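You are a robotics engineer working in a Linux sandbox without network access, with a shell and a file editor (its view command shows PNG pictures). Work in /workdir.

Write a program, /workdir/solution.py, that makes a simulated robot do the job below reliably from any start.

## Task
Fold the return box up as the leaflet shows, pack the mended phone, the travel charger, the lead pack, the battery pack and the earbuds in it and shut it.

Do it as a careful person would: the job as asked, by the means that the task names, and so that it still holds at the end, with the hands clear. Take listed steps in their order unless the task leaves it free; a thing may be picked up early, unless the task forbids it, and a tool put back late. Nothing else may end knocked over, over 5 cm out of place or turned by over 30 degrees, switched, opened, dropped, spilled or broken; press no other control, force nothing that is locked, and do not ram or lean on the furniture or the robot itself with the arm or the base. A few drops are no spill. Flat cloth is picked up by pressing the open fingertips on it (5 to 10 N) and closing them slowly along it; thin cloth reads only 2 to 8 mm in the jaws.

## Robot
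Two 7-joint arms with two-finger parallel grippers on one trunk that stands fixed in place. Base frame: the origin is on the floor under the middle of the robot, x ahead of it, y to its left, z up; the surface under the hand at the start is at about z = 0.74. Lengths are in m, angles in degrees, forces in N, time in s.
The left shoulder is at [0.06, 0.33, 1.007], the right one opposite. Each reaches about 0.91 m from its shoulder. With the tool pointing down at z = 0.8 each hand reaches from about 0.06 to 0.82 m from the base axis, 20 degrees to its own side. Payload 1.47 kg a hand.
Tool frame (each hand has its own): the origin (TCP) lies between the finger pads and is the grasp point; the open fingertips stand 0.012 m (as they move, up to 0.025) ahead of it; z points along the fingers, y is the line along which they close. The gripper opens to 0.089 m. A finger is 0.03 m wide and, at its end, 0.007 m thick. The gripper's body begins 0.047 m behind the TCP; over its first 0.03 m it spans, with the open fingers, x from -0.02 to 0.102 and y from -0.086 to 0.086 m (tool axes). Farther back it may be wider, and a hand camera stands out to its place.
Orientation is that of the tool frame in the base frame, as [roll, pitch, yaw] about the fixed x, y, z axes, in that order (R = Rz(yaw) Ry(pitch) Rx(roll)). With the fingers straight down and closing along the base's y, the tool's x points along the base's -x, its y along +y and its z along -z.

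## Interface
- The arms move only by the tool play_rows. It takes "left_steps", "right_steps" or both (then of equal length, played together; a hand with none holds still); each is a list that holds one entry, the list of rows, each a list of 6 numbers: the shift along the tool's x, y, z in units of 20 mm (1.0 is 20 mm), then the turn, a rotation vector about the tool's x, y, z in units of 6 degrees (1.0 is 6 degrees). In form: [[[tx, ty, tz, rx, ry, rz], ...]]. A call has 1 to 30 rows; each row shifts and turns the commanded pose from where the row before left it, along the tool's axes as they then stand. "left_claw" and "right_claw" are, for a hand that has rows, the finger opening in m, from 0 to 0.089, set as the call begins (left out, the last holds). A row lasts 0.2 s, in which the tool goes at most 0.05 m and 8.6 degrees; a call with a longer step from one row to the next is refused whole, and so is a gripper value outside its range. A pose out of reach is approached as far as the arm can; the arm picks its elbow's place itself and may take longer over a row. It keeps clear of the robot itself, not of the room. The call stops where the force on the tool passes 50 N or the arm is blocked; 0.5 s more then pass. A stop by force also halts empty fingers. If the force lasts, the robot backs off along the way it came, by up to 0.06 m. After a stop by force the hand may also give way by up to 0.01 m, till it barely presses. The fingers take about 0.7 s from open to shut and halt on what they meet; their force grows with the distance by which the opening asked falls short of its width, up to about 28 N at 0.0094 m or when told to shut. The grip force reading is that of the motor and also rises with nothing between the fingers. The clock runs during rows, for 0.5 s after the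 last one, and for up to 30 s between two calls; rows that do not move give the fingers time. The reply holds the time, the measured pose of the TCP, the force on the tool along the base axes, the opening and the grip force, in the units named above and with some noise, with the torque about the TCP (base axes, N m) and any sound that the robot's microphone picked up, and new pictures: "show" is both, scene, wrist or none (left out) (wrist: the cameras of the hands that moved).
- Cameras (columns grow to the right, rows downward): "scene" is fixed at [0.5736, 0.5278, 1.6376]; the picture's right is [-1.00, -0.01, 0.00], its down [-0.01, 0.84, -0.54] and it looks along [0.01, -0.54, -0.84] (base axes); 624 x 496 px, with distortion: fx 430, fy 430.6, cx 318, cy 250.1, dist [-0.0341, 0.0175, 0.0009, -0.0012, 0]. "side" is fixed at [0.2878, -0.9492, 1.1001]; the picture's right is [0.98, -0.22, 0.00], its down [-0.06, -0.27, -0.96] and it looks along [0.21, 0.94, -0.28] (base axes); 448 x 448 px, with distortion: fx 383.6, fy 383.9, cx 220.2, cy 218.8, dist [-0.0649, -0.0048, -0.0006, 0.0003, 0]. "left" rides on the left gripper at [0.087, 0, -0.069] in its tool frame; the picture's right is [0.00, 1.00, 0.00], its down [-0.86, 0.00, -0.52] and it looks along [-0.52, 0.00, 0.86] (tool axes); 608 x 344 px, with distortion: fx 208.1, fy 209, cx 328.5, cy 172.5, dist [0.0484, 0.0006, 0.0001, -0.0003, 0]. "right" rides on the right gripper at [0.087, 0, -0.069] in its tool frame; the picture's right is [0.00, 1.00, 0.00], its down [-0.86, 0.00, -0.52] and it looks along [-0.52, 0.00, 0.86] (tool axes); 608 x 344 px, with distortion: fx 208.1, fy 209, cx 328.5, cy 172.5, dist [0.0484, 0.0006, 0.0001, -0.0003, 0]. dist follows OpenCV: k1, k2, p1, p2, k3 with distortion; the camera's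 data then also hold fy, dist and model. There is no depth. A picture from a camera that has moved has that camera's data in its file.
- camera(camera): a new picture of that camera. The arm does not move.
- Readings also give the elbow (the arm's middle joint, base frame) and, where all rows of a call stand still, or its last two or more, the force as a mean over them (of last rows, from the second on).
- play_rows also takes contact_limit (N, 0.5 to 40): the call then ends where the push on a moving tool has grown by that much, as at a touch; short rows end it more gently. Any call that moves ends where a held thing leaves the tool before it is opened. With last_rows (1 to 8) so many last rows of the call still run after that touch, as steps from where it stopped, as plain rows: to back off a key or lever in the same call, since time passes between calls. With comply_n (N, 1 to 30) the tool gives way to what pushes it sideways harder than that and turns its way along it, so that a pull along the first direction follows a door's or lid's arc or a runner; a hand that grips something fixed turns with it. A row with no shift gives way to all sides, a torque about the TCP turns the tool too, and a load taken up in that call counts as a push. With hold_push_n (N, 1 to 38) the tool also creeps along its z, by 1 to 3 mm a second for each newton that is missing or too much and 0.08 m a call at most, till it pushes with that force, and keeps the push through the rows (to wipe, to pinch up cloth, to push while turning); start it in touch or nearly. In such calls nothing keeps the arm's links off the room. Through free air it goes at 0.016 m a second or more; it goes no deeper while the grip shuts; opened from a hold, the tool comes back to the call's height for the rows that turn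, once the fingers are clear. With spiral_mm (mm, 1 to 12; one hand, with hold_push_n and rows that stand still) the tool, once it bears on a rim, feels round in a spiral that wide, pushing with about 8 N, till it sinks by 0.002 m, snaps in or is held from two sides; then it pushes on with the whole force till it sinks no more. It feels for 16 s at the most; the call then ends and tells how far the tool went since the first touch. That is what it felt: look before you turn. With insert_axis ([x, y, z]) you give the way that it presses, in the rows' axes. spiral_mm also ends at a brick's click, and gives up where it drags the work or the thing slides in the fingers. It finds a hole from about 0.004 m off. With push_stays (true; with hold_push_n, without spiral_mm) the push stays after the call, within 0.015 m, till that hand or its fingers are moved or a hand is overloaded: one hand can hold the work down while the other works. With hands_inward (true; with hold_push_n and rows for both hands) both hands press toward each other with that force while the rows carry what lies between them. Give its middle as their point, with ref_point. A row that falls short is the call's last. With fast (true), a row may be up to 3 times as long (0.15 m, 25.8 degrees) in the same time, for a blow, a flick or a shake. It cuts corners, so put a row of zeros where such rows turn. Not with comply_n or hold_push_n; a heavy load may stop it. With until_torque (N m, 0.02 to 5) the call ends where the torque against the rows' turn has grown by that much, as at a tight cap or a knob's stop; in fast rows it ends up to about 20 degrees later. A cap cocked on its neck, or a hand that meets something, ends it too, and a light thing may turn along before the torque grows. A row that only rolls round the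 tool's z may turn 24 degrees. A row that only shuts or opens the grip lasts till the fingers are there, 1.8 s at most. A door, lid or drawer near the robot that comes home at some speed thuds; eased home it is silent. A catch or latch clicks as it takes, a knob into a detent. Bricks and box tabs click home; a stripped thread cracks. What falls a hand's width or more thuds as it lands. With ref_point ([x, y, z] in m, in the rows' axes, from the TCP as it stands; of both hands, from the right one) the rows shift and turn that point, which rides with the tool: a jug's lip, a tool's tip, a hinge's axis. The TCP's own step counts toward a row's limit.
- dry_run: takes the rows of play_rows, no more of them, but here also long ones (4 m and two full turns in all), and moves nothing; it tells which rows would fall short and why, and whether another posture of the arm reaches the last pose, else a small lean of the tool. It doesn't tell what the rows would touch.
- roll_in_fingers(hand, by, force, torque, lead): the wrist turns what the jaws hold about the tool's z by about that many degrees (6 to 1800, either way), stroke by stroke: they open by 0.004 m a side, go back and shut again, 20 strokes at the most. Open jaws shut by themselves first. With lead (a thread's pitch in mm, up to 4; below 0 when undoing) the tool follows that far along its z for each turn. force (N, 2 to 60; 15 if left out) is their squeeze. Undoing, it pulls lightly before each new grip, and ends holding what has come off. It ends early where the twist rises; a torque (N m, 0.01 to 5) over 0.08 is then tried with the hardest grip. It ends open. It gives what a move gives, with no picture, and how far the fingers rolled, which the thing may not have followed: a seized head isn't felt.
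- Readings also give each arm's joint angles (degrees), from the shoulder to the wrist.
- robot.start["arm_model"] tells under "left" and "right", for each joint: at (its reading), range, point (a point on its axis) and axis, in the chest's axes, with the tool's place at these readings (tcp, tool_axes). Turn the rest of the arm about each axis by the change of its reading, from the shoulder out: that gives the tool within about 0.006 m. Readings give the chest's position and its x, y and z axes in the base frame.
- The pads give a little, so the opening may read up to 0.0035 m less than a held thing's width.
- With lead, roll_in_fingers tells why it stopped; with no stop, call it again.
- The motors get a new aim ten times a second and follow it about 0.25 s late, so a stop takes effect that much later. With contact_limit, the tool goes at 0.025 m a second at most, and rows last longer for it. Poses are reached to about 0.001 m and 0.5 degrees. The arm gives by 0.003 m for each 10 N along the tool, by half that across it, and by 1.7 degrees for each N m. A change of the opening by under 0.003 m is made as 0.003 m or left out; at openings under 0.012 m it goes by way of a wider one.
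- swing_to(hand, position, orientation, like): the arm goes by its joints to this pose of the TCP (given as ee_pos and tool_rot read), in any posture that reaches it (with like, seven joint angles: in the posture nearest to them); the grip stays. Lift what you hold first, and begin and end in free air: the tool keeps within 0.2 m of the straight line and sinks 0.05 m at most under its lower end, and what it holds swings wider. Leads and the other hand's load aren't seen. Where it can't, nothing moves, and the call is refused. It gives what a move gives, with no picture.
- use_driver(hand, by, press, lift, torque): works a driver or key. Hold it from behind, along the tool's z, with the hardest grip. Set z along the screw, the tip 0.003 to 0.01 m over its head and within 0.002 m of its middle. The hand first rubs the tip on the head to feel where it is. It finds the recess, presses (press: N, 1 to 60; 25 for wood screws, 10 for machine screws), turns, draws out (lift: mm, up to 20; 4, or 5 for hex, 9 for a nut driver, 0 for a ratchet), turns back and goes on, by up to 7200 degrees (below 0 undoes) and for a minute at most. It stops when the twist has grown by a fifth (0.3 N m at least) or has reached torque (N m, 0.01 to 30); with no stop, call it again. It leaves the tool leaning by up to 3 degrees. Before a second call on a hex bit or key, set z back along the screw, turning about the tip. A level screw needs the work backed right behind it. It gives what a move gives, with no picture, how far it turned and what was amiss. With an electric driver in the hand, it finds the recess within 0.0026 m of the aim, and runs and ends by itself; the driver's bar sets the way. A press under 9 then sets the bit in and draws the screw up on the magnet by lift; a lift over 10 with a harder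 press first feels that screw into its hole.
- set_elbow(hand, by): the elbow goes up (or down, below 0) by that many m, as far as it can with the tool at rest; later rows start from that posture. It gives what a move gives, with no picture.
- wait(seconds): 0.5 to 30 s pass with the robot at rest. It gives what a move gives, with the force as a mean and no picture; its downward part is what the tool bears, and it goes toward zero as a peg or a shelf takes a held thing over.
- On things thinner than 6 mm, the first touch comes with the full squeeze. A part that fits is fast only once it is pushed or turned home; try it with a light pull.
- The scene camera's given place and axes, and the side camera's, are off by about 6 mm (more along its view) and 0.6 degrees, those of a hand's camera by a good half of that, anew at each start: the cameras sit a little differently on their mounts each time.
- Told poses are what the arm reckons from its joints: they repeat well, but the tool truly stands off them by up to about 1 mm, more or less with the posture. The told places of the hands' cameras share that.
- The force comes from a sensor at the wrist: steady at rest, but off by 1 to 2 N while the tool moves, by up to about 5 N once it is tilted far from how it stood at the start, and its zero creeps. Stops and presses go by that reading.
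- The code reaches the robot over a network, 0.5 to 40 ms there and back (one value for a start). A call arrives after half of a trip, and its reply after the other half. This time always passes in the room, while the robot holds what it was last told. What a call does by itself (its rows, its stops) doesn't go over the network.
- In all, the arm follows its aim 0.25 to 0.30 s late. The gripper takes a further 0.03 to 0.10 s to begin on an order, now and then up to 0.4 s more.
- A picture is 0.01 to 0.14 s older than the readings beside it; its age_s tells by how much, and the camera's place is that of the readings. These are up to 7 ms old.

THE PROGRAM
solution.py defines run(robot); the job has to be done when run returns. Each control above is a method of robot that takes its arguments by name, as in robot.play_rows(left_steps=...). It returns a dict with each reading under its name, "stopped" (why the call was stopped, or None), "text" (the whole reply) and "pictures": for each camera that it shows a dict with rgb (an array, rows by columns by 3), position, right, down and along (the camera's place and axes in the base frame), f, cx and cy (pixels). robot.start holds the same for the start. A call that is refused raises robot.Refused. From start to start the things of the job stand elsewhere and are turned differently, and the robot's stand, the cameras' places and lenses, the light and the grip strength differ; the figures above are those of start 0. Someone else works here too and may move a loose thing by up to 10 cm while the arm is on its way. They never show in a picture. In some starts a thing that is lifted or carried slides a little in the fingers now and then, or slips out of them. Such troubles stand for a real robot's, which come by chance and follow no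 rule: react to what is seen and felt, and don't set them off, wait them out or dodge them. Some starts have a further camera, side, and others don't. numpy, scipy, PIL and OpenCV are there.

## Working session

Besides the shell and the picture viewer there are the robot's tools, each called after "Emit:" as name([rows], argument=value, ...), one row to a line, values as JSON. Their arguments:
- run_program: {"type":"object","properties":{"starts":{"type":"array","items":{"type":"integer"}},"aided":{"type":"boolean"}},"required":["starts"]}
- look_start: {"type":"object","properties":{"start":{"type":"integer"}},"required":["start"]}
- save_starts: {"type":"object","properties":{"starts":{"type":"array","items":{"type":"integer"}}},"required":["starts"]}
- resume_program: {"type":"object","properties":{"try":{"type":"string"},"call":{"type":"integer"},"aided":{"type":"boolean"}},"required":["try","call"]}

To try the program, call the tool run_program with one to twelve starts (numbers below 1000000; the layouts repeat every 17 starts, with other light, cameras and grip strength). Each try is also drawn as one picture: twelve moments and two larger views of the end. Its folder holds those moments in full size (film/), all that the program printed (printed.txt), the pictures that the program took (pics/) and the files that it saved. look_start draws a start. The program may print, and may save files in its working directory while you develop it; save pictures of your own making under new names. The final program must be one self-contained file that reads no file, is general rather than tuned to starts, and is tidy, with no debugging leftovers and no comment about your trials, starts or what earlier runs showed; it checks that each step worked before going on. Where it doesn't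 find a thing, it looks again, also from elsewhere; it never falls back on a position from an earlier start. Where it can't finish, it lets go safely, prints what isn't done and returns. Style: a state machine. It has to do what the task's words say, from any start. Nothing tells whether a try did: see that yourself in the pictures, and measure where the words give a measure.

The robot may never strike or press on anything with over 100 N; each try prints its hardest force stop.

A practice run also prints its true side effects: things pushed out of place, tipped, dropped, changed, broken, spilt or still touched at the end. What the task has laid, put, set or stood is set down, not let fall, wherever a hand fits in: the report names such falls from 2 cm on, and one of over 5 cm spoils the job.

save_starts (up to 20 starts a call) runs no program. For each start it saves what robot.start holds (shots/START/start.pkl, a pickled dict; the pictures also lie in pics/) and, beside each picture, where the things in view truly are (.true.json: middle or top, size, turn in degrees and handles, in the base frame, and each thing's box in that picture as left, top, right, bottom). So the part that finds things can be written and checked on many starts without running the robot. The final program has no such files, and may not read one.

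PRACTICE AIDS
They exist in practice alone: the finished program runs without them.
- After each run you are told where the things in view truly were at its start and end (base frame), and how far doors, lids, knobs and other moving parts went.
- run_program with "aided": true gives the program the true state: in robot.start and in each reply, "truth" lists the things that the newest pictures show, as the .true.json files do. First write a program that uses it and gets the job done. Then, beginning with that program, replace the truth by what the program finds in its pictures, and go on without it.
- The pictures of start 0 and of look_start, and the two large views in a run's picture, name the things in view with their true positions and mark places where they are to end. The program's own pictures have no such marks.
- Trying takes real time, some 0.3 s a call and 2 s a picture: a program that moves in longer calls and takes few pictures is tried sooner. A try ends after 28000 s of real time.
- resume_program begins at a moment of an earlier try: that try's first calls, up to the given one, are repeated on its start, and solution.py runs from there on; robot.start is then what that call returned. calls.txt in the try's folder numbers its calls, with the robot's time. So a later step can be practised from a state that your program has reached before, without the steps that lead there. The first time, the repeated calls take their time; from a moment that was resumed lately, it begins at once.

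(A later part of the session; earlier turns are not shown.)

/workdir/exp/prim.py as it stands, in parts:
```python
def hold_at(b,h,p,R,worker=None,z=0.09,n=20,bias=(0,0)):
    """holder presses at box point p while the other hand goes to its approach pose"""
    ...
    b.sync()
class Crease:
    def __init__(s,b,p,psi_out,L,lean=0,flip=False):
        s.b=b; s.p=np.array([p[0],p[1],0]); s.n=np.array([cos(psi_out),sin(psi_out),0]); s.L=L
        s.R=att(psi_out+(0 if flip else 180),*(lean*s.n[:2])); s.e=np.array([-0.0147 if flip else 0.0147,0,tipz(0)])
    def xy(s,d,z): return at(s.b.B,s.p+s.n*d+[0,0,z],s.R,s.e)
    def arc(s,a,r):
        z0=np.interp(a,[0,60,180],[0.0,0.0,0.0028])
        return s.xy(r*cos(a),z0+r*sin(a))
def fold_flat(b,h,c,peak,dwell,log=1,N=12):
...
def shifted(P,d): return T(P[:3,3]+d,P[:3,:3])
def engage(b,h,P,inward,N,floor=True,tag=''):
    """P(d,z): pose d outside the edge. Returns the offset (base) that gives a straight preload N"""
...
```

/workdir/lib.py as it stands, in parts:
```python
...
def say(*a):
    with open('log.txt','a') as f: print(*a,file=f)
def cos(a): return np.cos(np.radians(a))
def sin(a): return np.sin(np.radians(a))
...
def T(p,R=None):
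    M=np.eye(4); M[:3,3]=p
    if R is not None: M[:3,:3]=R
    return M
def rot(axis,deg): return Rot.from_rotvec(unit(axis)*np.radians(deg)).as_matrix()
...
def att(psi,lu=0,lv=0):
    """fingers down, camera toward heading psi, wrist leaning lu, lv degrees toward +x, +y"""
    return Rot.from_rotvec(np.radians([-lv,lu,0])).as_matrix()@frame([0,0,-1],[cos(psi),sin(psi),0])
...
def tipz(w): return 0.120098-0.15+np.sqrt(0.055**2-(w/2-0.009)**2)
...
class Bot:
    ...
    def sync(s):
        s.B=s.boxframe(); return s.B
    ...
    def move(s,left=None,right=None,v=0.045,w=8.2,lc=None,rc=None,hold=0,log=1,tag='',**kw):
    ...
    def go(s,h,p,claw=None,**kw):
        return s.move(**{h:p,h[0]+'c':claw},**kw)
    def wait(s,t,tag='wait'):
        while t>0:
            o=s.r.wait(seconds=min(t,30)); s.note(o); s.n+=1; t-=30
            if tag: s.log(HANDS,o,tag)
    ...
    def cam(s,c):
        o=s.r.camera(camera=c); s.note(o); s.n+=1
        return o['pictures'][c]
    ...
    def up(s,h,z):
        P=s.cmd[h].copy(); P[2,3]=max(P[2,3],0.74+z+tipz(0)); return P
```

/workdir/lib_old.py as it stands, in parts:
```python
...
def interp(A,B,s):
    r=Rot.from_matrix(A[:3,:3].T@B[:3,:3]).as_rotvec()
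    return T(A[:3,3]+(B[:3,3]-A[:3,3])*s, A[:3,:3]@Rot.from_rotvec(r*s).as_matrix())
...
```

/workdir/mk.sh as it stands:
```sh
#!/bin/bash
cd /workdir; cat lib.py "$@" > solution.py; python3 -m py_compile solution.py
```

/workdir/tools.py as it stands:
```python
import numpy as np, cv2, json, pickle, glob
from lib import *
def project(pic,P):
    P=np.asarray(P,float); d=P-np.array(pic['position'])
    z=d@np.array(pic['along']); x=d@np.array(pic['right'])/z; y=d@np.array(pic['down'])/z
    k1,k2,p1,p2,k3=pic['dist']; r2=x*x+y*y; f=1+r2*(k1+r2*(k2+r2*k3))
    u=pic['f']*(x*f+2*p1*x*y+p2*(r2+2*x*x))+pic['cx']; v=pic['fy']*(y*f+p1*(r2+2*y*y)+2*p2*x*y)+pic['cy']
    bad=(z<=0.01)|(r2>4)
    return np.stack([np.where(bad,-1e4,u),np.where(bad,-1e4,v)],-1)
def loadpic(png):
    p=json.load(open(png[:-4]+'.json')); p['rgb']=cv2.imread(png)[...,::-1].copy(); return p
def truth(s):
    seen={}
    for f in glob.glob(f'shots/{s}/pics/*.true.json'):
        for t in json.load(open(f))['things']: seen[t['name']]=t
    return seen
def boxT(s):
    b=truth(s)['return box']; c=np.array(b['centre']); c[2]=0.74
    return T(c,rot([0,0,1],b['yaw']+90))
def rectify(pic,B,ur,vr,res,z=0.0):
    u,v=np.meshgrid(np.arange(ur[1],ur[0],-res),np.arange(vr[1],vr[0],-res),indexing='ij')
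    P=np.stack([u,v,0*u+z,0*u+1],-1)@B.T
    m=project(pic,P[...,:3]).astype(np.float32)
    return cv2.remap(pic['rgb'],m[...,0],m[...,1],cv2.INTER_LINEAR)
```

View /workdir/runs/023_start11/film.png

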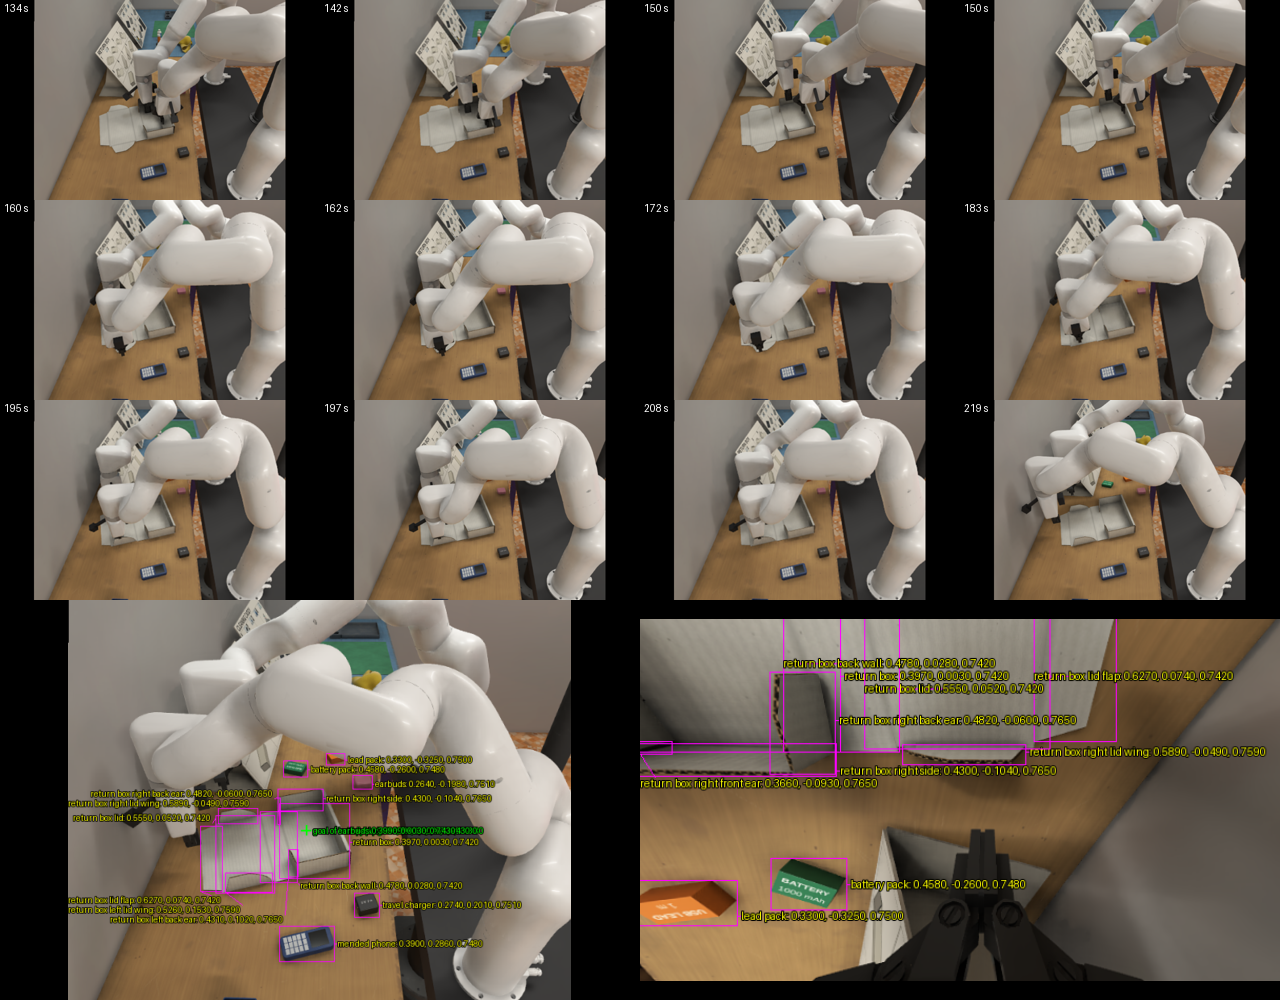

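```bash
cd /workdir && python3 - <<'EOF'
s=open('exp/prim.py').read()
old=s[s.index('class Crease:'):s.index('    def xy(s,d,z)')]
new='''class Crease:
    def __init__(s,b,p,psi_out,L,lean=0,turn=180):
        s.b=b; s.p=np.array([p[0],p[1],0]); s.n=np.array([cos(psi_out),sin(psi_out),0]); s.L=L
        s.R=att(psi_out+turn,*(lean*s.n[:2])); d=-att(psi_out+turn).T@s.n
        s.e=np.array([0.0147*d[0],0.007*d[1],tipz(0)])
'''
open('exp/prim.py','w').write(s.replace(old,new))
EOF
cat > exp/e12.py <<'EOF'
def run(robot):
    b=Bot(robot); b.cam('scene'); b.sync()
    c=Crease(b,[0.2214,0.01],0,0.039,turn=90)
    b.go('left',c.xy(0.045,0.09),log=0)
    hold_at(b,'right',[0.125,0.0],att(-90,-25,0),c.xy(0.045,0.03),n=30,bias=(0.002,0))
    b.cam('left')
    fold_flat(b,'left',c,135,5,N=14)
    b.cam('left')
    b.move(left=b.up('left',0.07),right=b.up('right',0.09),log=2); say('call',b.n)
    c=Crease(b,[0.0615,0.03],0,0.161,turn=90)
    hold_at(b,'right',[0.02,-0.02],att(-90,-20,-15),c.xy(0.167,0.05),n=30,bias=(0.002,0))
    b.cam('left')
    off,F0=engage(b,'left',lambda d,z:c.xy(0.161+d,z),-b.B[:3,:3]@c.n,6,floor=False)
    for aa in ((2,5,9),(14,20),(28,36),(45,55),(65,75)):
        b.go('left',[shifted(c.arc(a,0.161-np.interp(a,[20,60],[0,0.01])),off*np.interp(a,[20,60],[1,0])) for a in aa],tag=f'a{aa[-1]}',show='wrist' if aa[0]==28 else None)
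EOF
./mk.sh exp/prim.py exp/e12.py
```

```text
(no output)
```

Emit:
resume_program(try="023_start11", call=111, aided=true)

```text
start 11: the program crashed; ended at 276 s after 38 calls; force stops 1, the hardest at 50 N; side effects: px box is still touched; px box flap is still touched; picture: runs/024_start11/film.png
truly, at the start (base frame, m): return box middle [0.382, 0.005, 0.741], turned -69.0 degrees; mended phone middle [0.39, 0.286, 0.748], turned 107.0 degrees; return box inside top [0.383, 0.006, 0.743], turned -69.0 degrees; travel charger middle [0.274, 0.201, 0.751], turned -164.0 degrees; lead pack middle [0.33, -0.325, 0.75], turned -154.0 degrees; battery pack middle [0.458, -0.26, 0.748], turned -18.0 degrees; earbuds middle [0.264, -0.198, 0.751], turned 10.0 degrees; return box left side middle [0.334, 0.132, 0.741], turned to 0.0 degrees (shut 90.0, open 0.0); return box left back ear middle [0.414, 0.162, 0.741], turned to 0.0 degrees (shut 90.0, open 0.0); return box right front ear middle [0.347, -0.152, 0.741], turned to -0.0 degrees (shut 90.0, open 0.0); return box leaflet middle [0.615, -0.365, 0.873], turned -92.0 degrees; return box back wall middle [0.461, 0.035, 0.741], turned to -0.0 degrees (shut 90.0, open 0.0); return box right side middle [0.429, -0.121, 0.741], turned to 0.0 degrees (shut 90.0, open 0.0); return box left front ear middle [0.252, 0.101, 0.741], turned to -0.0 degrees (shut 90.0, open 0.0); return box front wall middle [0.302, -0.024, 0.741], turned to -0.0 degrees (shut 90.0, open 0.0); return box left lid wing middle [0.495, 0.181, 0.741], turned to 0.0 degrees (shut 90.0, open 0.0)
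truly, at the end (base frame, m): return box middle [0.399, 0.003, 0.741], turned -73.0 degrees; mended phone middle [0.39, 0.286, 0.748], turned 107.0 degrees; return box inside top [0.4, 0.003, 0.743], turned -73.0 degrees; travel charger middle [0.274, 0.201, 0.751], turned -164.0 degrees; lead pack middle [0.33, -0.325, 0.75], turned -154.0 degrees; battery pack middle [0.458, -0.26, 0.748], turned -18.0 degrees; earbuds middle [0.264, -0.198, 0.751], turned 10.0 degrees; return box lid flap middle [0.617, 0.07, 0.76], turned to 69.4 degrees (shut 90.0, open 0.0); return box inner wall middle [0.346, -0.013, 0.766], turned to 94.0 degrees (shut 90.0, open 0.0); return box wall top middle [0.343, -0.015, 0.789], turned to 85.1 degrees (shut 90.0, open 0.0); return box front wall middle [0.339, -0.016, 0.765], turned to 89.4 degrees (shut 90.0, open 0.0); return box right back ear middle [0.484, -0.06, 0.765], turned to 80.2 degrees (shut 90.0, open 0.0); return box right side middle [0.431, -0.104, 0.765], turned to 90.2 degrees (shut 90.0, open 0.0); return box back wall middle [0.48, 0.028, 0.742], turned to 0.1 degrees (shut 90.0, open 0.0); return box lid middle [0.556, 0.051, 0.742], turned to -0.1 degrees (shut 90.0, open 0.0); return box left lid wing middle [0.528, 0.153, 0.759], turned to 94.2 degrees (shut 90.0, open 0.0)
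truly, parts that move: return box left side turns from 90 (shut) to 0 (open) degrees: 0 at the start, 0 to 90.2 on the way, 90.2 at the end; return box left back ear turns from 90 (shut) to 0 (open) degrees: 0 at the start, 0 to 82.7 on the way, 82.6 at the end; return box right front ear turns from 90 (shut) to 0 (open) degrees: -0 at the start, -0 to -0 on the way, -0 at the end; return box back wall turns from 90 (shut) to 0 (open) degrees: -0 at the start, -0.2 to 0.2 on the way, 0.1 at the end; return box right side turns from 90 (shut) to 0 (open) degrees: 0 at the start, 0 to 90.3 on the way, 90.2 at the end; return box left front ear turns from 90 (shut) to 0 (open) degrees: -0 at the start, -0 to 89.6 on the way, 89.6 at the end; return box front wall turns from 90 (shut) to 0 (open) degrees: -0 at the start, -0 to 89.5 on the way, 89.4 at the end; return box left lid wing turns from 90 (shut) to 0 (open) degrees: 0 at the start, 0 to 159.9 on the way, 94.2 at the end
Traceback (most recent call last):
  File "solution.py", line 252, in run
    off,F0=engage(b,'left',lambda d,z:c.xy(0.161+d,z),-b.B[:3,:3]@c.n,6,floor=False)
           ~~~~~~^^^^^^^^^^^^^^^^^^^^^^^^^^^^^^^^^^^^^^^^^^^^^^^^^^^^^^^^^^^^^^^^^^^
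  File "solution.py", line 191, in engage
    b.go(h,[P(0.006,0.012),P(0.006,0.003)],hold=2,log=0); F0=b.force(h)
    ~~~~^^^^^^^^^^^^^^^^^^^^^^^^^^^^^^^^^^^^^^^^^^^^^^^^
  File "solution.py", line 105, in go
    return s.move(**{h:p,h[0]+'c':claw},**kw)
           ~~~~~~^^^^^^^^^^^^^^^^^^^^^^^^^^^^
  File "solution.py", line 100, in move
    if 'contact_limit' not in kw and 'held thing' not in o['text']: s.log(way,o,tag); raise RuntimeError('stop')
                                                                                      ^^^^^^^^^^^^^^^^^^^^^^^^^^
RuntimeError: stop
```

```bash
cd /workdir && cat runs/024_start11/log.txt | cut -c1-220; tail -3 runs/024_start11/calls.txt
```

```text
#4 229s press R(128,1,3.0) F(-7,1,30) | LLW94 RLW94 LBE83 RBE80 LS90 RS90 box(2,0,0,t0)
#9 234s e0 L(266,10,2.3) F(11,-3,-1) | LLW94 RLW94 LF4 LBE83 RBE80 LS90 RS90 box(0,0,0,t0)
#10 235s e1 L(266,10,2.0) F(11,-1,-0) | LLW94 RLW94 LF3 LBE83 RBE80 LS90 RS90 box(0,0,0,t0)
#11 236s e2 L(265,10,2.7) F(14,-2,-1) | LLW94 RLW94 LF4 LBE83 RBE80 LS90 RS90 box(0,0,0,t0)
off [-11.2508  -1.971   -1.5   ]
#12 238s 45 L(245,8,26.5) F(0,-0,-1) | LLW94 RLW94 LF16 LBE83 RBE80 LS90 RS90 box(0,0,0,t0)
#13 240s 80 L(229,9,33.9) F(0,0,-0) | LLW94 RLW94 LF16 LBE83 RBE80 LS90 RS90 box(0,0,0,t0)
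#16 243s e0 L(270,10,10.7) F(15,-2,4) | LLW94 RLW94 LF27 LBE83 RBE80 LS90 RS90 box(0,0,0,t0)
#17 244s e1 L(269,11,11.7) F(16,-1,5) | LLW94 RLW94 LF29 LBE83 RBE80 LS90 RS90 box(0,0,0,t0)
#18 246s e2 L(269,11,11.7) F(15,-0,5) | LLW94 RLW94 LF29 LBE83 RBE80 LS90 RS90 box(0,0,0,t0)
#19 247s e3 L(268,11,13.1) F(15,-0,5) | LLW94 RLW94 LF31 LBE83 RBE80 LS90 RS90 box(0,0,0,t0)
off [-11.1758  -1.5682   4.2   ]
#20 248s 45 L(244,9,32.1) F(0,-0,-0) | LLW94 RLW94 LF19 LBE83 RBE80 LS90 RS90 box(0,0,0,t0)
#21 250s 80 L(229,9,37.3) F(0,0,-0) | LLW94 RLW94 LF19 LBE83 RBE80 LS90 RS90 box(0,0,0,t0)
#24 254s e0 L(269,11,11.3) F(15,-2,5) | LLW94 RLW94 LF32 LBE83 RBE80 LS90 RS90 box(0,0,0,t0)
#25 255s e1 L(268,11,12.7) F(15,-1,5) | LLW94 RLW94 LF34 LBE83 RBE80 LS90 RS90 box(0,0,0,t0)
#26 256s e2 L(267,11,13.9) F(16,0,6) | LLW94 RLW94 LF36 LBE83 RBE80 LS90 RS90 box(0,0,0,t0)
#27 257s e3 L(266,11,15.4) F(15,1,7) | LLW94 RLW94 LF39 LBE83 RBE80 LS90 RS90 box(0,0,0,t0)
off [-14.6822  -1.3569   5.175 ]
#28 259s 45 L(243,9,33.4) F(3,0,-2) | LLW94 RLW94 LF68 LBE83 RBE80 LS90 RS90 box(0,0,0,t0)
#29 260s 80 L(229,10,37.6) F(4,-0,-2) | LLW94 RLW94 LF90 LBE83 RBE80 LS90 RS90 box(0,0,0,t0)
#30 262s peak L(210,10,27.5) F(2,1,4) | LLW94 RLW94 LF124 LBE83 RBE80 LS90 RS90 box(0,0,0,t0)
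#31 268s wait L(209,10,26.7) F(2,0,3) R(126,1,3.0) F(-6,1,29) | LLW94 RLW94 LF126 LBE83 RBE80 LS90 RS90 box(0,0,0,t0)
#32 269s rest L(236,10,60.6) F(0,-0,-1) | LLW94 RLW94 LF73 LBE83 RBE80 LS90 RS90 box(0,0,0,t0)
#34 270s  L(237,9,70.1) F(0,0,-0) R(122,-1,72.9) F(-0,0,-1) | LLW94 RLW94 LF73 LBE83 RBE80 LS90 RS90 box(-2,-1,0,t0)
call 34
#36 275s press R(17,-22,6.2) F(-5,0,32) | LLW94 LF73 RBE80 RS90 WT85 IW94 FW89 box(-0,-1,0,t0)
#38 276s  L(238,31,37.3) F(1,-0,2) stops so far: 1, the hardest at 50 N stopped in row 2 (left hand): the force on the tool passed its limit at 50 N (the readings are from after the stop); the commanded | LLW94 LF69 RBE8
147 274.6 s play_rows
148 274.6 s camera
149 275.5 s play_rows
```

```bash
cd /workdir && cat > exp/e13.py <<'EOF'
def run(robot):
    b=Bot(robot); b.cam('scene'); b.sync()
    c=Crease(b,[0.0615,0.03],0,0.161,turn=90)
    b.go('left',[c.xy(0.185,0.05),c.xy(0.185,0.02),c.xy(0.183,0.006),c.xy(0.175,0.003),c.xy(0.160,0.002),c.xy(0.156,0.002)],hold=1,tag='in')
    b.cam('left')
    P=lambda a:c.xy(0.161*cos(a)-np.interp(a,[20,60],[0.005,0.002]),max(0.002,0.161*sin(a)-np.interp(a,[5,40],[0.0,0.012])))
    for aa in ((2,5,9),(14,20),(28,36),(45,55),(65,75)):
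        b.go('left',[P(a) for a in aa],tag=f'a{aa[-1]}',show='wrist' if aa[0]==28 else None)
    b.cam('scene')
EOF
./mk.sh exp/prim.py exp/e13.py
```

```text
(no output)
```

Emit:
resume_program(try="024_start11", call=148, aided=true)

```text
start 11: the program ran to its end; ended at 282 s after 9 calls; force stops 0; side effects: px box is still touched; picture: runs/025_start11/film.png
truly, at the start (base frame, m): return box middle [0.382, 0.005, 0.741], turned -69.0 degrees; mended phone middle [0.39, 0.286, 0.748], turned 107.0 degrees; return box inside top [0.383, 0.006, 0.743], turned -69.0 degrees; travel charger middle [0.274, 0.201, 0.751], turned -164.0 degrees; lead pack middle [0.33, -0.325, 0.75], turned -154.0 degrees; battery pack middle [0.458, -0.26, 0.748], turned -18.0 degrees; earbuds middle [0.264, -0.198, 0.751], turned 10.0 degrees; return box left side middle [0.334, 0.132, 0.741], turned to 0.0 degrees (shut 90.0, open 0.0); return box left back ear middle [0.414, 0.162, 0.741], turned to 0.0 degrees (shut 90.0, open 0.0); return box right front ear middle [0.347, -0.152, 0.741], turned to -0.0 degrees (shut 90.0, open 0.0); return box leaflet middle [0.615, -0.365, 0.873], turned -92.0 degrees; return box back wall middle [0.461, 0.035, 0.741], turned to -0.0 degrees (shut 90.0, open 0.0); return box right side middle [0.429, -0.121, 0.741], turned to 0.0 degrees (shut 90.0, open 0.0); return box left front ear middle [0.252, 0.101, 0.741], turned to -0.0 degrees (shut 90.0, open 0.0); return box front wall middle [0.302, -0.024, 0.741], turned to -0.0 degrees (shut 90.0, open 0.0); return box left lid wing middle [0.495, 0.181, 0.741], turned to 0.0 degrees (shut 90.0, open 0.0)
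truly, at the end (base frame, m): return box middle [0.398, 0.003, 0.741], turned -73.0 degrees; mended phone middle [0.39, 0.286, 0.748], turned 107.0 degrees; return box inside top [0.4, 0.003, 0.743], turned -73.0 degrees; travel charger middle [0.274, 0.201, 0.751], turned -164.0 degrees; lead pack middle [0.33, -0.325, 0.75], turned -154.0 degrees; battery pack middle [0.458, -0.26, 0.748], turned -18.0 degrees; earbuds middle [0.264, -0.198, 0.751], turned 10.0 degrees; return box inner wall middle [0.346, -0.013, 0.766], turned to 94.0 degrees (shut 90.0, open 0.0); return box wall top middle [0.343, -0.015, 0.789], turned to 85.1 degrees (shut 90.0, open 0.0); return box front wall middle [0.339, -0.016, 0.765], turned to 89.4 degrees (shut 90.0, open 0.0); return box right back ear middle [0.484, -0.06, 0.765], turned to 80.2 degrees (shut 90.0, open 0.0); return box back wall middle [0.48, 0.028, 0.741], turned to 0.2 degrees (shut 90.0, open 0.0); return box right side middle [0.431, -0.104, 0.765], turned to 90.2 degrees (shut 90.0, open 0.0); return box left back ear middle [0.432, 0.102, 0.765], turned to 82.6 degrees (shut 90.0, open 0.0); return box left side middle [0.365, 0.109, 0.765], turned to 90.2 degrees (shut 90.0, open 0.0); return box lid middle [0.556, 0.052, 0.742], turned to 0.1 degrees (shut 90.0, open 0.0)
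truly, parts that move: return box left side turns from 90 (shut) to 0 (open) degrees: 0 at the start, 0 to 90.2 on the way, 90.2 at the end; return box left back ear turns from 90 (shut) to 0 (open) degrees: 0 at the start, 0 to 82.6 on the way, 82.6 at the end; return box right front ear turns from 90 (shut) to 0 (open) degrees: -0 at the start, -0 to -0 on the way, -0 at the end; return box back wall turns from 90 (shut) to 0 (open) degrees: -0 at the start, -0.2 to 5.2 on the way, 0.2 at the end; return box right side turns from 90 (shut) to 0 (open) degrees: 0 at the start, 0 to 90.2 on the way, 90.2 at the end; return box left front ear turns from 90 (shut) to 0 (open) degrees: -0 at the start, -0 to -0 on the way, -0 at the end; return box front wall turns from 90 (shut) to 0 (open) degrees: -0 at the start, -0 to 89.4 on the way, 89.4 at the end; return box left lid wing turns from 90 (shut) to 0 (open) degrees: 0 at the start, 0 to 94.3 on the way, 94.2 at the end
```

```bash
cd /workdir && cat runs/025_start11/log.txt | cut -c1-220; tail -3 runs/025_start11/calls.txt
```

```text
#2 277s in L(230,30,5.0) F(10,-2,0) | LF117 IW94 WT85 FW89 RBE80 RS90 L1 LLW94 box(-1,0,0,t0)
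#4 278s a9 L(227,30,26.6) F(7,-1,1) | LF117 IW94 WT85 FW89 RBE80 BW4 RS90 L6 LLW94 box(-1,0,0,t0)
#5 279s a20 L(215,29,50.7) F(2,-1,-0) | LF109 IW94 WT85 FW89 RBE80 BW5 RS90 L6 LLW94 box(-1,0,0,t0)
#6 280s a36 L(195,30,84.2) F(0,0,-1) | LF73 IW94 WT85 FW89 RBE80 RS90 LLW94 box(-1,0,0,t0)
#7 281s a55 L(159,30,120.1) F(0,0,-0) | LF73 IW94 WT85 FW89 RBE80 RS90 LBE83 LS90 box(-1,0,0,t0)
#8 282s a75 L(108,30,144.4) F(0,-0,-0) | IW94 WT85 FW89 RBE80 RS90 LBE83 LS90 box(-1,0,0,t0)
155 280.8 s play_rows
156 281.8 s play_rows
157 281.8 s camera
```

View /workdir/runs/025_start11/film.png

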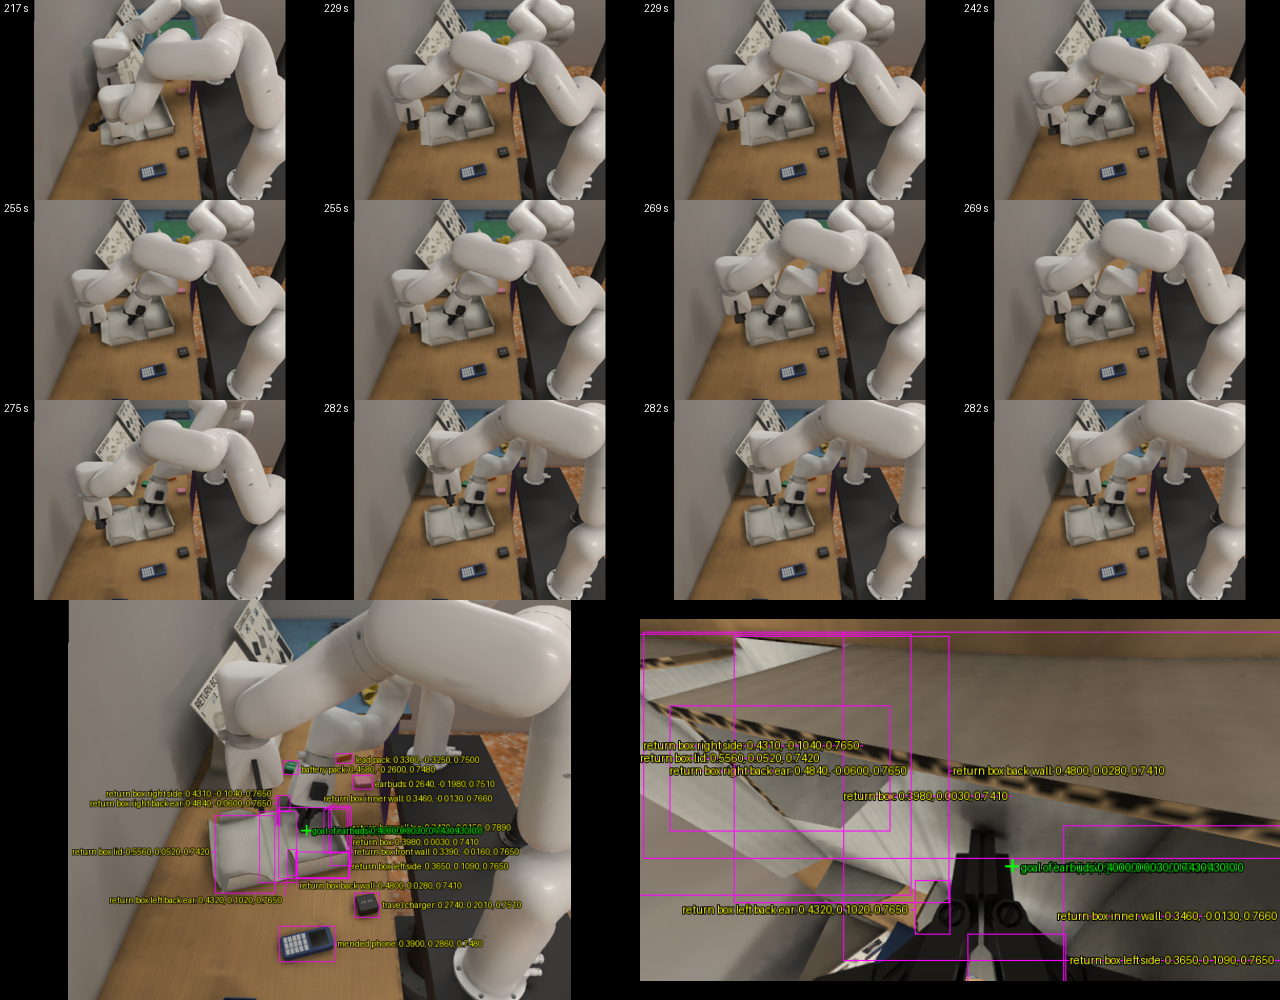

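```bash
cd /workdir && cat > exp/e14.py <<'EOF'
def run(robot):
    b=Bot(robot); b.cam('scene'); b.sync(); h='left'
    c=Crease(b,[0.0615,0.03],0,0.161,turn=180)
    b.go(h,[c.xy(0.175,0.07),c.xy(0.18,0.05),c.xy(0.18,0.02)],log=0)
    b.cam('left')
    b.go(h,[c.xy(0.18,0.004),c.xy(0.168,0.001)],hold=1,log=0)
    off,F0=engage(b,h,lambda d,z:c.xy(0.161+d,z if d<0.006 or z<0.01 else 0.003),-b.B[:3,:3]@c.n,7)
    P=lambda a:shifted(c.xy(0.161*cos(a),0.161*sin(a)-np.interp(a,[10,40],[0.0,0.012])),off*np.interp(a,[20,60],[1,0.3]))
    for aa in ((2,5,9),(14,20),(28,36),(45,55),(65,75),(85,92)):
        b.go(h,[P(a) for a in aa],tag=f'a{aa[-1]}',show='wrist' if aa[0]==28 else None)
    b.cam('scene')
    b.go(h,[P(a) for a in (80,70,60,50,42)],tag='back'); say('call',b.n)
EOF
./mk.sh exp/prim.py exp/e14.py
```

```text
(no output)
```

Emit:
resume_program(try="024_start11", call=148, aided=true)

```text
start 11: the program ran to its end; ended at 296 s after 17 calls; force stops 0; side effects: px box is still touched; picture: runs/026_start11/film.png
truly, at the start (base frame, m): return box middle [0.382, 0.005, 0.741], turned -69.0 degrees; mended phone middle [0.39, 0.286, 0.748], turned 107.0 degrees; return box inside top [0.383, 0.006, 0.743], turned -69.0 degrees; travel charger middle [0.274, 0.201, 0.751], turned -164.0 degrees; lead pack middle [0.33, -0.325, 0.75], turned -154.0 degrees; battery pack middle [0.458, -0.26, 0.748], turned -18.0 degrees; earbuds middle [0.264, -0.198, 0.751], turned 10.0 degrees; return box left side middle [0.334, 0.132, 0.741], turned to 0.0 degrees (shut 90.0, open 0.0); return box left back ear middle [0.414, 0.162, 0.741], turned to 0.0 degrees (shut 90.0, open 0.0); return box right front ear middle [0.347, -0.152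, 0.741], turned to -0.0 degrees (shut 90.0, open 0.0); return box leaflet middle [0.615, -0.365, 0.873], turned -92.0 degrees; return box back wall middle [0.461, 0.035, 0.741], turned to -0.0 degrees (shut 90.0, open 0.0); return box right side middle [0.429, -0.121, 0.741], turned to 0.0 degrees (shut 90.0, open 0.0); return box left front ear middle [0.252, 0.101, 0.741], turned to -0.0 degrees (shut 90.0, open 0.0); return box front wall middle [0.302, -0.024, 0.741], turned to -0.0 degrees (shut 90.0, open 0.0); return box left lid wing middle [0.495, 0.181, 0.741], turned to 0.0 degrees (shut 90.0, open 0.0)
truly, at the end (base frame, m): return box middle [0.399, 0.003, 0.741], turned -73.0 degrees; mended phone middle [0.39, 0.286, 0.748], turned 107.0 degrees; return box inside top [0.4, 0.003, 0.743], turned -73.0 degrees; travel charger middle [0.274, 0.201, 0.751], turned -164.0 degrees; lead pack middle [0.33, -0.325, 0.75], turned -154.0 degrees; battery pack middle [0.458, -0.26, 0.748], turned -18.0 degrees; earbuds middle [0.264, -0.198, 0.751], turned 10.0 degrees; return box inner wall middle [0.346, -0.013, 0.766], turned to 94.0 degrees (shut 90.0, open 0.0); return box wall top middle [0.343, -0.015, 0.789], turned to 85.1 degrees (shut 90.0, open 0.0); return box front wall middle [0.34, -0.016, 0.765], turned to 89.4 degrees (shut 90.0, open 0.0); return box lid flap middle [0.607, 0.068, 0.791], turned to 73.0 degrees (shut 90.0, open 0.0); return box right back ear middle [0.484, -0.06, 0.765], turned to 80.3 degrees (shut 90.0, open 0.0); return box back wall middle [0.48, 0.028, 0.741], turned to 0.1 degrees (shut 90.0, open 0.0); return box right side middle [0.432, -0.104, 0.765], turned to 90.1 degrees (shut 90.0, open 0.0); return box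 lid middle [0.554, 0.051, 0.757], turned to 15.5 degrees (shut 90.0, open 0.0); return box left lid wing middle [0.521, 0.152, 0.774], turned to 94.2 degrees (shut 90.0, open 0.0)
truly, parts that move: return box left side turns from 90 (shut) to 0 (open) degrees: 0 at the start, 0 to 90.1 on the way, 90.1 at the end; return box left back ear turns from 90 (shut) to 0 (open) degrees: 0 at the start, 0 to 82.6 on the way, 82.6 at the end; return box right front ear turns from 90 (shut) to 0 (open) degrees: -0 at the start, -0 to -0 on the way, -0 at the end; return box back wall turns from 90 (shut) to 0 (open) degrees: -0 at the start, -0 to 12.6 on the way, 0.1 at the end; return box right side turns from 90 (shut) to 0 (open) degrees: 0 at the start, 0 to 90.2 on the way, 90.1 at the end; return box left front ear turns from 90 (shut) to 0 (open) degrees: -0 at the start, -0 to -0 on the way, -0 at the end; return box front wall turns from 90 (shut) to 0 (open) degrees: -0 at the start, -0 to 89.4 on the way, 89.4 at the end; return box left lid wing turns from 90 (shut) to 0 (open) degrees: 0 at the start, 0 to 94.2 on the way, 94.2 at the end
```

```bash
cd /workdir && cat runs/026_start11/log.txt | cut -c1-220; tail -3 runs/026_start11/calls.txt; python3 - <<'EOF'
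from tools import *
for s in range(17):
    t=truth(s); B=boxT(s); yaw=np.degrees(np.arctan2(B[1,0],B[0,0])); yaw=(yaw+90)%180-90
    B=T(B[:3,3],rot([0,0,1],yaw)); Bi=np.linalg.inv(B)
    lf=t.get('return box leaflet')
    msg=f"{s:2d} c({B[0,3]:.2f},{B[1,3]:.2f}) y{yaw:3.0f} "
    if lf: msg+=f"leaf({lf['centre'][0]-0.096:.2f},{lf['centre'][1]+0.21:.2f}) "
    for n in ('mended phone','travel charger','lead pack','battery pack','earbuds'):
        if n in t:
            p=Bi@np.r_[t[n]['centre'],1]; msg+=f"{n.split()[-1][:2] if n[0] in 'mt' else n[:2]}({p[0]*1000:.0f},{p[1]*1000:.0f},{(t[n]['yaw']-yaw+90)%180-90:.0f}) "
    print(msg)
EOF
```

```text
#9 289s e0 L(238,31,0.4) F(8,-1,0) | LF90 IW94 WT85 FW89 RBE80 RS90 LLW94 box(0,-0,0,t0)
off [-4.1176  0.     -1.4697]
#10 290s a9 L(235,31,25.8) F(8,-1,0) | LF81 IW94 WT85 FW89 RBE80 BW5 RS90 L6 LLW94 box(0,-0,0,t0)
#11 291s a20 L(228,31,51.1) F(7,-0,1) | LF80 IW94 WT85 FW89 RBE80 BW10 RS90 L12 LLW94 box(0,-0,0,t0)
#12 292s a36 L(207,31,85.6) F(6,1,2) | LF76 IW94 WT85 FW89 RBE80 BW13 RS90 L29 LLW94 box(0,-0,0,t0)
#13 293s a55 L(167,30,120.2) F(2,-1,0) | LF79 IW94 WT85 FW89 RBE80 BW11 RS90 L48 LLW94 box(0,-0,0,t0)
#14 294s a75 L(117,29,143.3) F(0,0,-0) | LF73 IW94 WT85 FW89 RBE80 RS90 LBE83 LS90 box(0,-0,0,t0)
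#15 295s a92 L(69,29,149.0) F(1,0,-1) | IW94 WT85 FW89 RBE80 RS90 L16 LBE83 LS90 box(0,-0,0,t0)
#17 296s back L(193,30,95.1) F(0,0,-1) | LF73 IW94 WT85 FW89 RBE80 RS90 L16 LLW94 box(0,-0,0,t0)
call 17
163 294.7 s play_rows
164 294.7 s camera
165 296.4 s play_rows
 0 c(0.57,0.00) y 31 ph(15,380,-4) ch(116,240,-81) le(-256,-71,-39) ba(-244,-227,-10) ea(-143,-213,-86) 
 1 c(0.47,-0.11) y  2 ph(-69,240,-25) ch(185,207,-17) le(-70,-316,30) ba(72,-285,15) ea(-6,-231,-52) 
 2 c(0.54,-0.04) y 22 ph(161,242,-45) ch(52,240,85) le(-197,-214,-32) ba(-79,-247,-89) ea(12,-207,75) 
 3 c(0.49,0.01) y -3 ph(-15,209,64) ch(113,268,42) le(-14,-305,-49) ba(123,-213,-85) ea(127,-312,-89) 
 4 c(0.53,-0.00) y-10 ph(-210,220,18) ch(-92,266,-25) le(-141,-267,88) ba(-147,-168,-64) ea(2,-320,-11) 
 5 c(0.53,0.04) y -8 ph(-7,246,10) ch(249,238,37) le(-15,-218,82) ba(28,-313,20) ea(125,-303,-64) 
 6 c(0.51,-0.00) y  9 ph(170,211,84) ch(12,286,73) le(-93,-210,-82) ba(72,-260,32) ea(-85,-299,5) 
 7 c(0.50,0.03) y 19 ph(102,296,-20) ch(156,217,78) le(-172,-234,-1) ba(-76,-223,-39) ea(37,-204,-21) 
 8 c(0.39,0.12) y 11 ph(235,155,11) ch(115,277,59) le(-19,-235,-39) ba(-64,-409,20) ea(15,-314,-20) 
 9 c(0.44,-0.00) y 25 ph(102,277,-6) ch(230,167,-24) le(-235,-263,42) ba(-175,-176,-48) ea(-87,-273,88) 
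10 c(0.52,-0.11) y 11 leaf(0.60,-0.28) ph(1,242,23) ch(239,196,-90) le(-79,-344,18) ba(-130,-241,43) ea(-50,-239,-23) 
11 c(0.38,0.01) y 21 leaf(0.52,-0.15) ph(108,259,86) ch(-31,222,-5) le(-167,-289,5) ba(-24,-275,-39) ea(-183,-147,-11) 
12 c(0.50,-0.08) y 24 ph(-14,347,10) ch(82,240,-71) le(-184,-158,85) ba(-89,-208,66) ea(-118,-307,-88) 
13 c(0.43,0.00) y-11 ph(-37,255,51) ch(167,266,-1) le(164,-255,15) ba(35,-322,-31) ea(87,-199,-24) 
14 c(0.47,-0.03) y 33 leaf(0.57,-0.19) ph(42,290,-35) ch(83,217,6) le(-222,-112,79) ba(-227,-290,-70) ea(-126,-195,51) 
15 c(0.51,0.02) y-14 ph(-112,232,-90) ch(27,209,-84) le(41,-299,-82) ba(176,-309,76) ea(100,-214,12) 
16 c(0.53,-0.03) y-11 ph(-132,227,-52) ch(9,267,-80) le(-18,-381,7) ba(-79,-305,16) ea(58,-268,30) 
```

```bash
cd /workdir && cat > exp/e15.py <<'EOF'
def run(robot):
    b=Bot(robot); b.cam('scene'); b.sync(); h='left'
    c=Crease(b,[0.0615,0.03],0,0.161,turn=180)
    b.go(h,[c.xy(0.175,0.09),c.xy(0.175,0.03),c.xy(0.172,0.006)],log=0)
    b.cam('left')
    P=lambda a:c.xy(0.159*cos(a)-np.interp(a,[20,60],[0.005,0.003]),0.159*sin(a)-np.interp(a,[12,90],[0.028,0.02]))
    for aa in ((12,16,20),(28,36),(45,55),(65,75),(85,92),(98,104)):
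        b.go(h,[P(a) for a in aa],tag=f'a{aa[-1]}')
    b.cam('scene'); b.wait(3)
    b.go(h,[P(a) for a in (90,80,70,60,50,42)],tag='back'); say('call',b.n)
    b.go('right',b.up('right',0.08),show='both')
EOF
./mk.sh exp/prim.py exp/e15.py
```

```text
(no output)
```

Emit:
resume_program(try="026_start11", call=165, aided=true)

```text
start 11: the program ran to its end; ended at 310 s after 13 calls; force stops 0; side effects: none; picture: runs/027_start11/film.png
truly, at the start (base frame, m): return box middle [0.382, 0.005, 0.741], turned -69.0 degrees; mended phone middle [0.39, 0.286, 0.748], turned 107.0 degrees; return box inside top [0.383, 0.006, 0.743], turned -69.0 degrees; travel charger middle [0.274, 0.201, 0.751], turned -164.0 degrees; lead pack middle [0.33, -0.325, 0.75], turned -154.0 degrees; battery pack middle [0.458, -0.26, 0.748], turned -18.0 degrees; earbuds middle [0.264, -0.198, 0.751], turned 10.0 degrees; return box left side middle [0.334, 0.132, 0.741], turned to 0.0 degrees (shut 90.0, open 0.0); return box left back ear middle [0.414, 0.162, 0.741], turned to 0.0 degrees (shut 90.0, open 0.0); return box right front ear middle [0.347, -0.152, 0.741], turned to -0.0 degrees (shut 90.0, open 0.0); return box leaflet middle [0.615, -0.365, 0.873], turned -92.0 degrees; return box back wall middle [0.461, 0.035, 0.741], turned to -0.0 degrees (shut 90.0, open 0.0); return box right side middle [0.429, -0.121, 0.741], turned to 0.0 degrees (shut 90.0, open 0.0); return box left front ear middle [0.252, 0.101, 0.741], turned to -0.0 degrees (shut 90.0, open 0.0); return box front wall middle [0.302, -0.024, 0.741], turned to -0.0 degrees (shut 90.0, open 0.0); return box left lid wing middle [0.495, 0.181, 0.741], turned to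 0.0 degrees (shut 90.0, open 0.0)
truly, at the end (base frame, m): return box middle [0.398, 0.002, 0.741], turned -73.0 degrees; mended phone middle [0.39, 0.286, 0.748], turned 107.0 degrees; return box inside top [0.4, 0.003, 0.743], turned -73.0 degrees; travel charger middle [0.274, 0.201, 0.751], turned -164.0 degrees; lead pack middle [0.33, -0.325, 0.75], turned -154.0 degrees; battery pack middle [0.458, -0.26, 0.748], turned -18.0 degrees; earbuds middle [0.264, -0.198, 0.751], turned 10.0 degrees; return box lid flap middle [0.598, 0.065, 0.81], turned to 67.9 degrees (shut 90.0, open 0.0); return box wall top middle [0.342, -0.015, 0.789], turned to 85.1 degrees (shut 90.0, open 0.0); return box lid middle [0.551, 0.05, 0.766], turned to 24.5 degrees (shut 90.0, open 0.0); return box inner wall middle [0.346, -0.014, 0.766], turned to 94.0 degrees (shut 90.0, open 0.0); return box front wall middle [0.339, -0.016, 0.765], turned to 89.4 degrees (shut 90.0, open 0.0); return box right back ear middle [0.483, -0.061, 0.765], turned to 80.4 degrees (shut 90.0, open 0.0); return box right side middle [0.431, -0.104, 0.765], turned to 89.8 degrees (shut 90.0, open 0.0); return box left lid wing middle [0.515, 0.149, 0.783], turned to 94.2 degrees (shut 90.0, open 0.0); return box right front ear middle [0.367, -0.094, 0.765], turned to 89.6 degrees (shut 90.0, open 0.0)
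truly, parts that move: return box left side turns from 90 (shut) to 0 (open) degrees: 0 at the start, 0 to 90.1 on the way, 90.1 at the end; return box left back ear turns from 90 (shut) to 0 (open) degrees: 0 at the start, 0 to 82.6 on the way, 82.6 at the end; return box right front ear turns from 90 (shut) to 0 (open) degrees: -0 at the start, -0 to 89.6 on the way, 89.6 at the end; return box back wall turns from 90 (shut) to 0 (open) degrees: -0 at the start, -0 to 14.9 on the way, 0.9 at the end; return box right side turns from 90 (shut) to 0 (open) degrees: 0 at the start, 0 to 90.2 on the way, 89.8 at the end; return box left front ear turns from 90 (shut) to 0 (open) degrees: -0 at the start, -0 to -0 on the way, -0 at the end; return box front wall turns from 90 (shut) to 0 (open) degrees: -0 at the start, -0 to 89.4 on the way, 89.4 at the end; return box left lid wing turns from 90 (shut) to 0 (open) degrees: 0 at the start, 0 to 94.2 on the way, 94.2 at the end
```

```bash
cd /workdir && cat runs/027_start11/log.txt | cut -c1-220; tail -3 runs/027_start11/calls.txt
```

```text
#4 299s a20 L(223,30,28.9) F(4,0,1) | IW94 WT85 FW89 LF75 RBE80 RS90 L28 LLW94 box(0,-0,0,t0)
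#5 300s a36 L(202,30,67.4) F(2,-0,-1) | IW94 WT85 FW89 LF73 RBE80 BW9 RS90 L38 LLW94 box(0,-0,0,t0)
#6 301s a55 L(165,30,106.4) F(2,-0,-0) | IW94 WT85 FW89 LF73 RBE80 BW15 RS90 L53 LLW94 box(0,-0,0,t0)
#7 302s a75 L(115,30,132.2) F(1,0,0) | IW94 WT85 FW89 LF81 RBE80 BW9 RS90 L69 LLW94 box(0,-0,0,t0)
#8 303s a92 L(67,31,138.7) F(0,0,-0) | IW94 WT85 FW89 RBE80 BW1 RS90 L30 LBE83 LS90 box(0,-0,0,t0)
#9 304s a104 L(35,29,133.7) F(0,0,-1) | IW94 WT85 FW89 RBE80 BW1 RS90 L30 LBE83 LS90 box(0,-0,0,t0)
#11 308s wait L(35,30,133.5) F(0,0,-0) R(17,-20,6.3) F(-4,0,31) | IW94 WT85 FW89 RBE80 BW1 RS90 L30 LBE83 LS90 box(0,-0,0,t0)
#12 309s back L(190,30,80.9) F(0,0,-0) | IW94 WT85 FW89 LF69 RBE80 BW1 RS90 L25 LLW94 box(0,-0,0,t0)
call 12
#13 310s  R(14,-24,67.8) F(-0,-1,-1) | IW94 WT85 FW89 LF68 RBE80 RS90 L24 LLW94 RFE90 box(-1,-1,0,t0)
176 307.6 s wait
177 309.3 s play_rows
178 310.4 s play_rows
```

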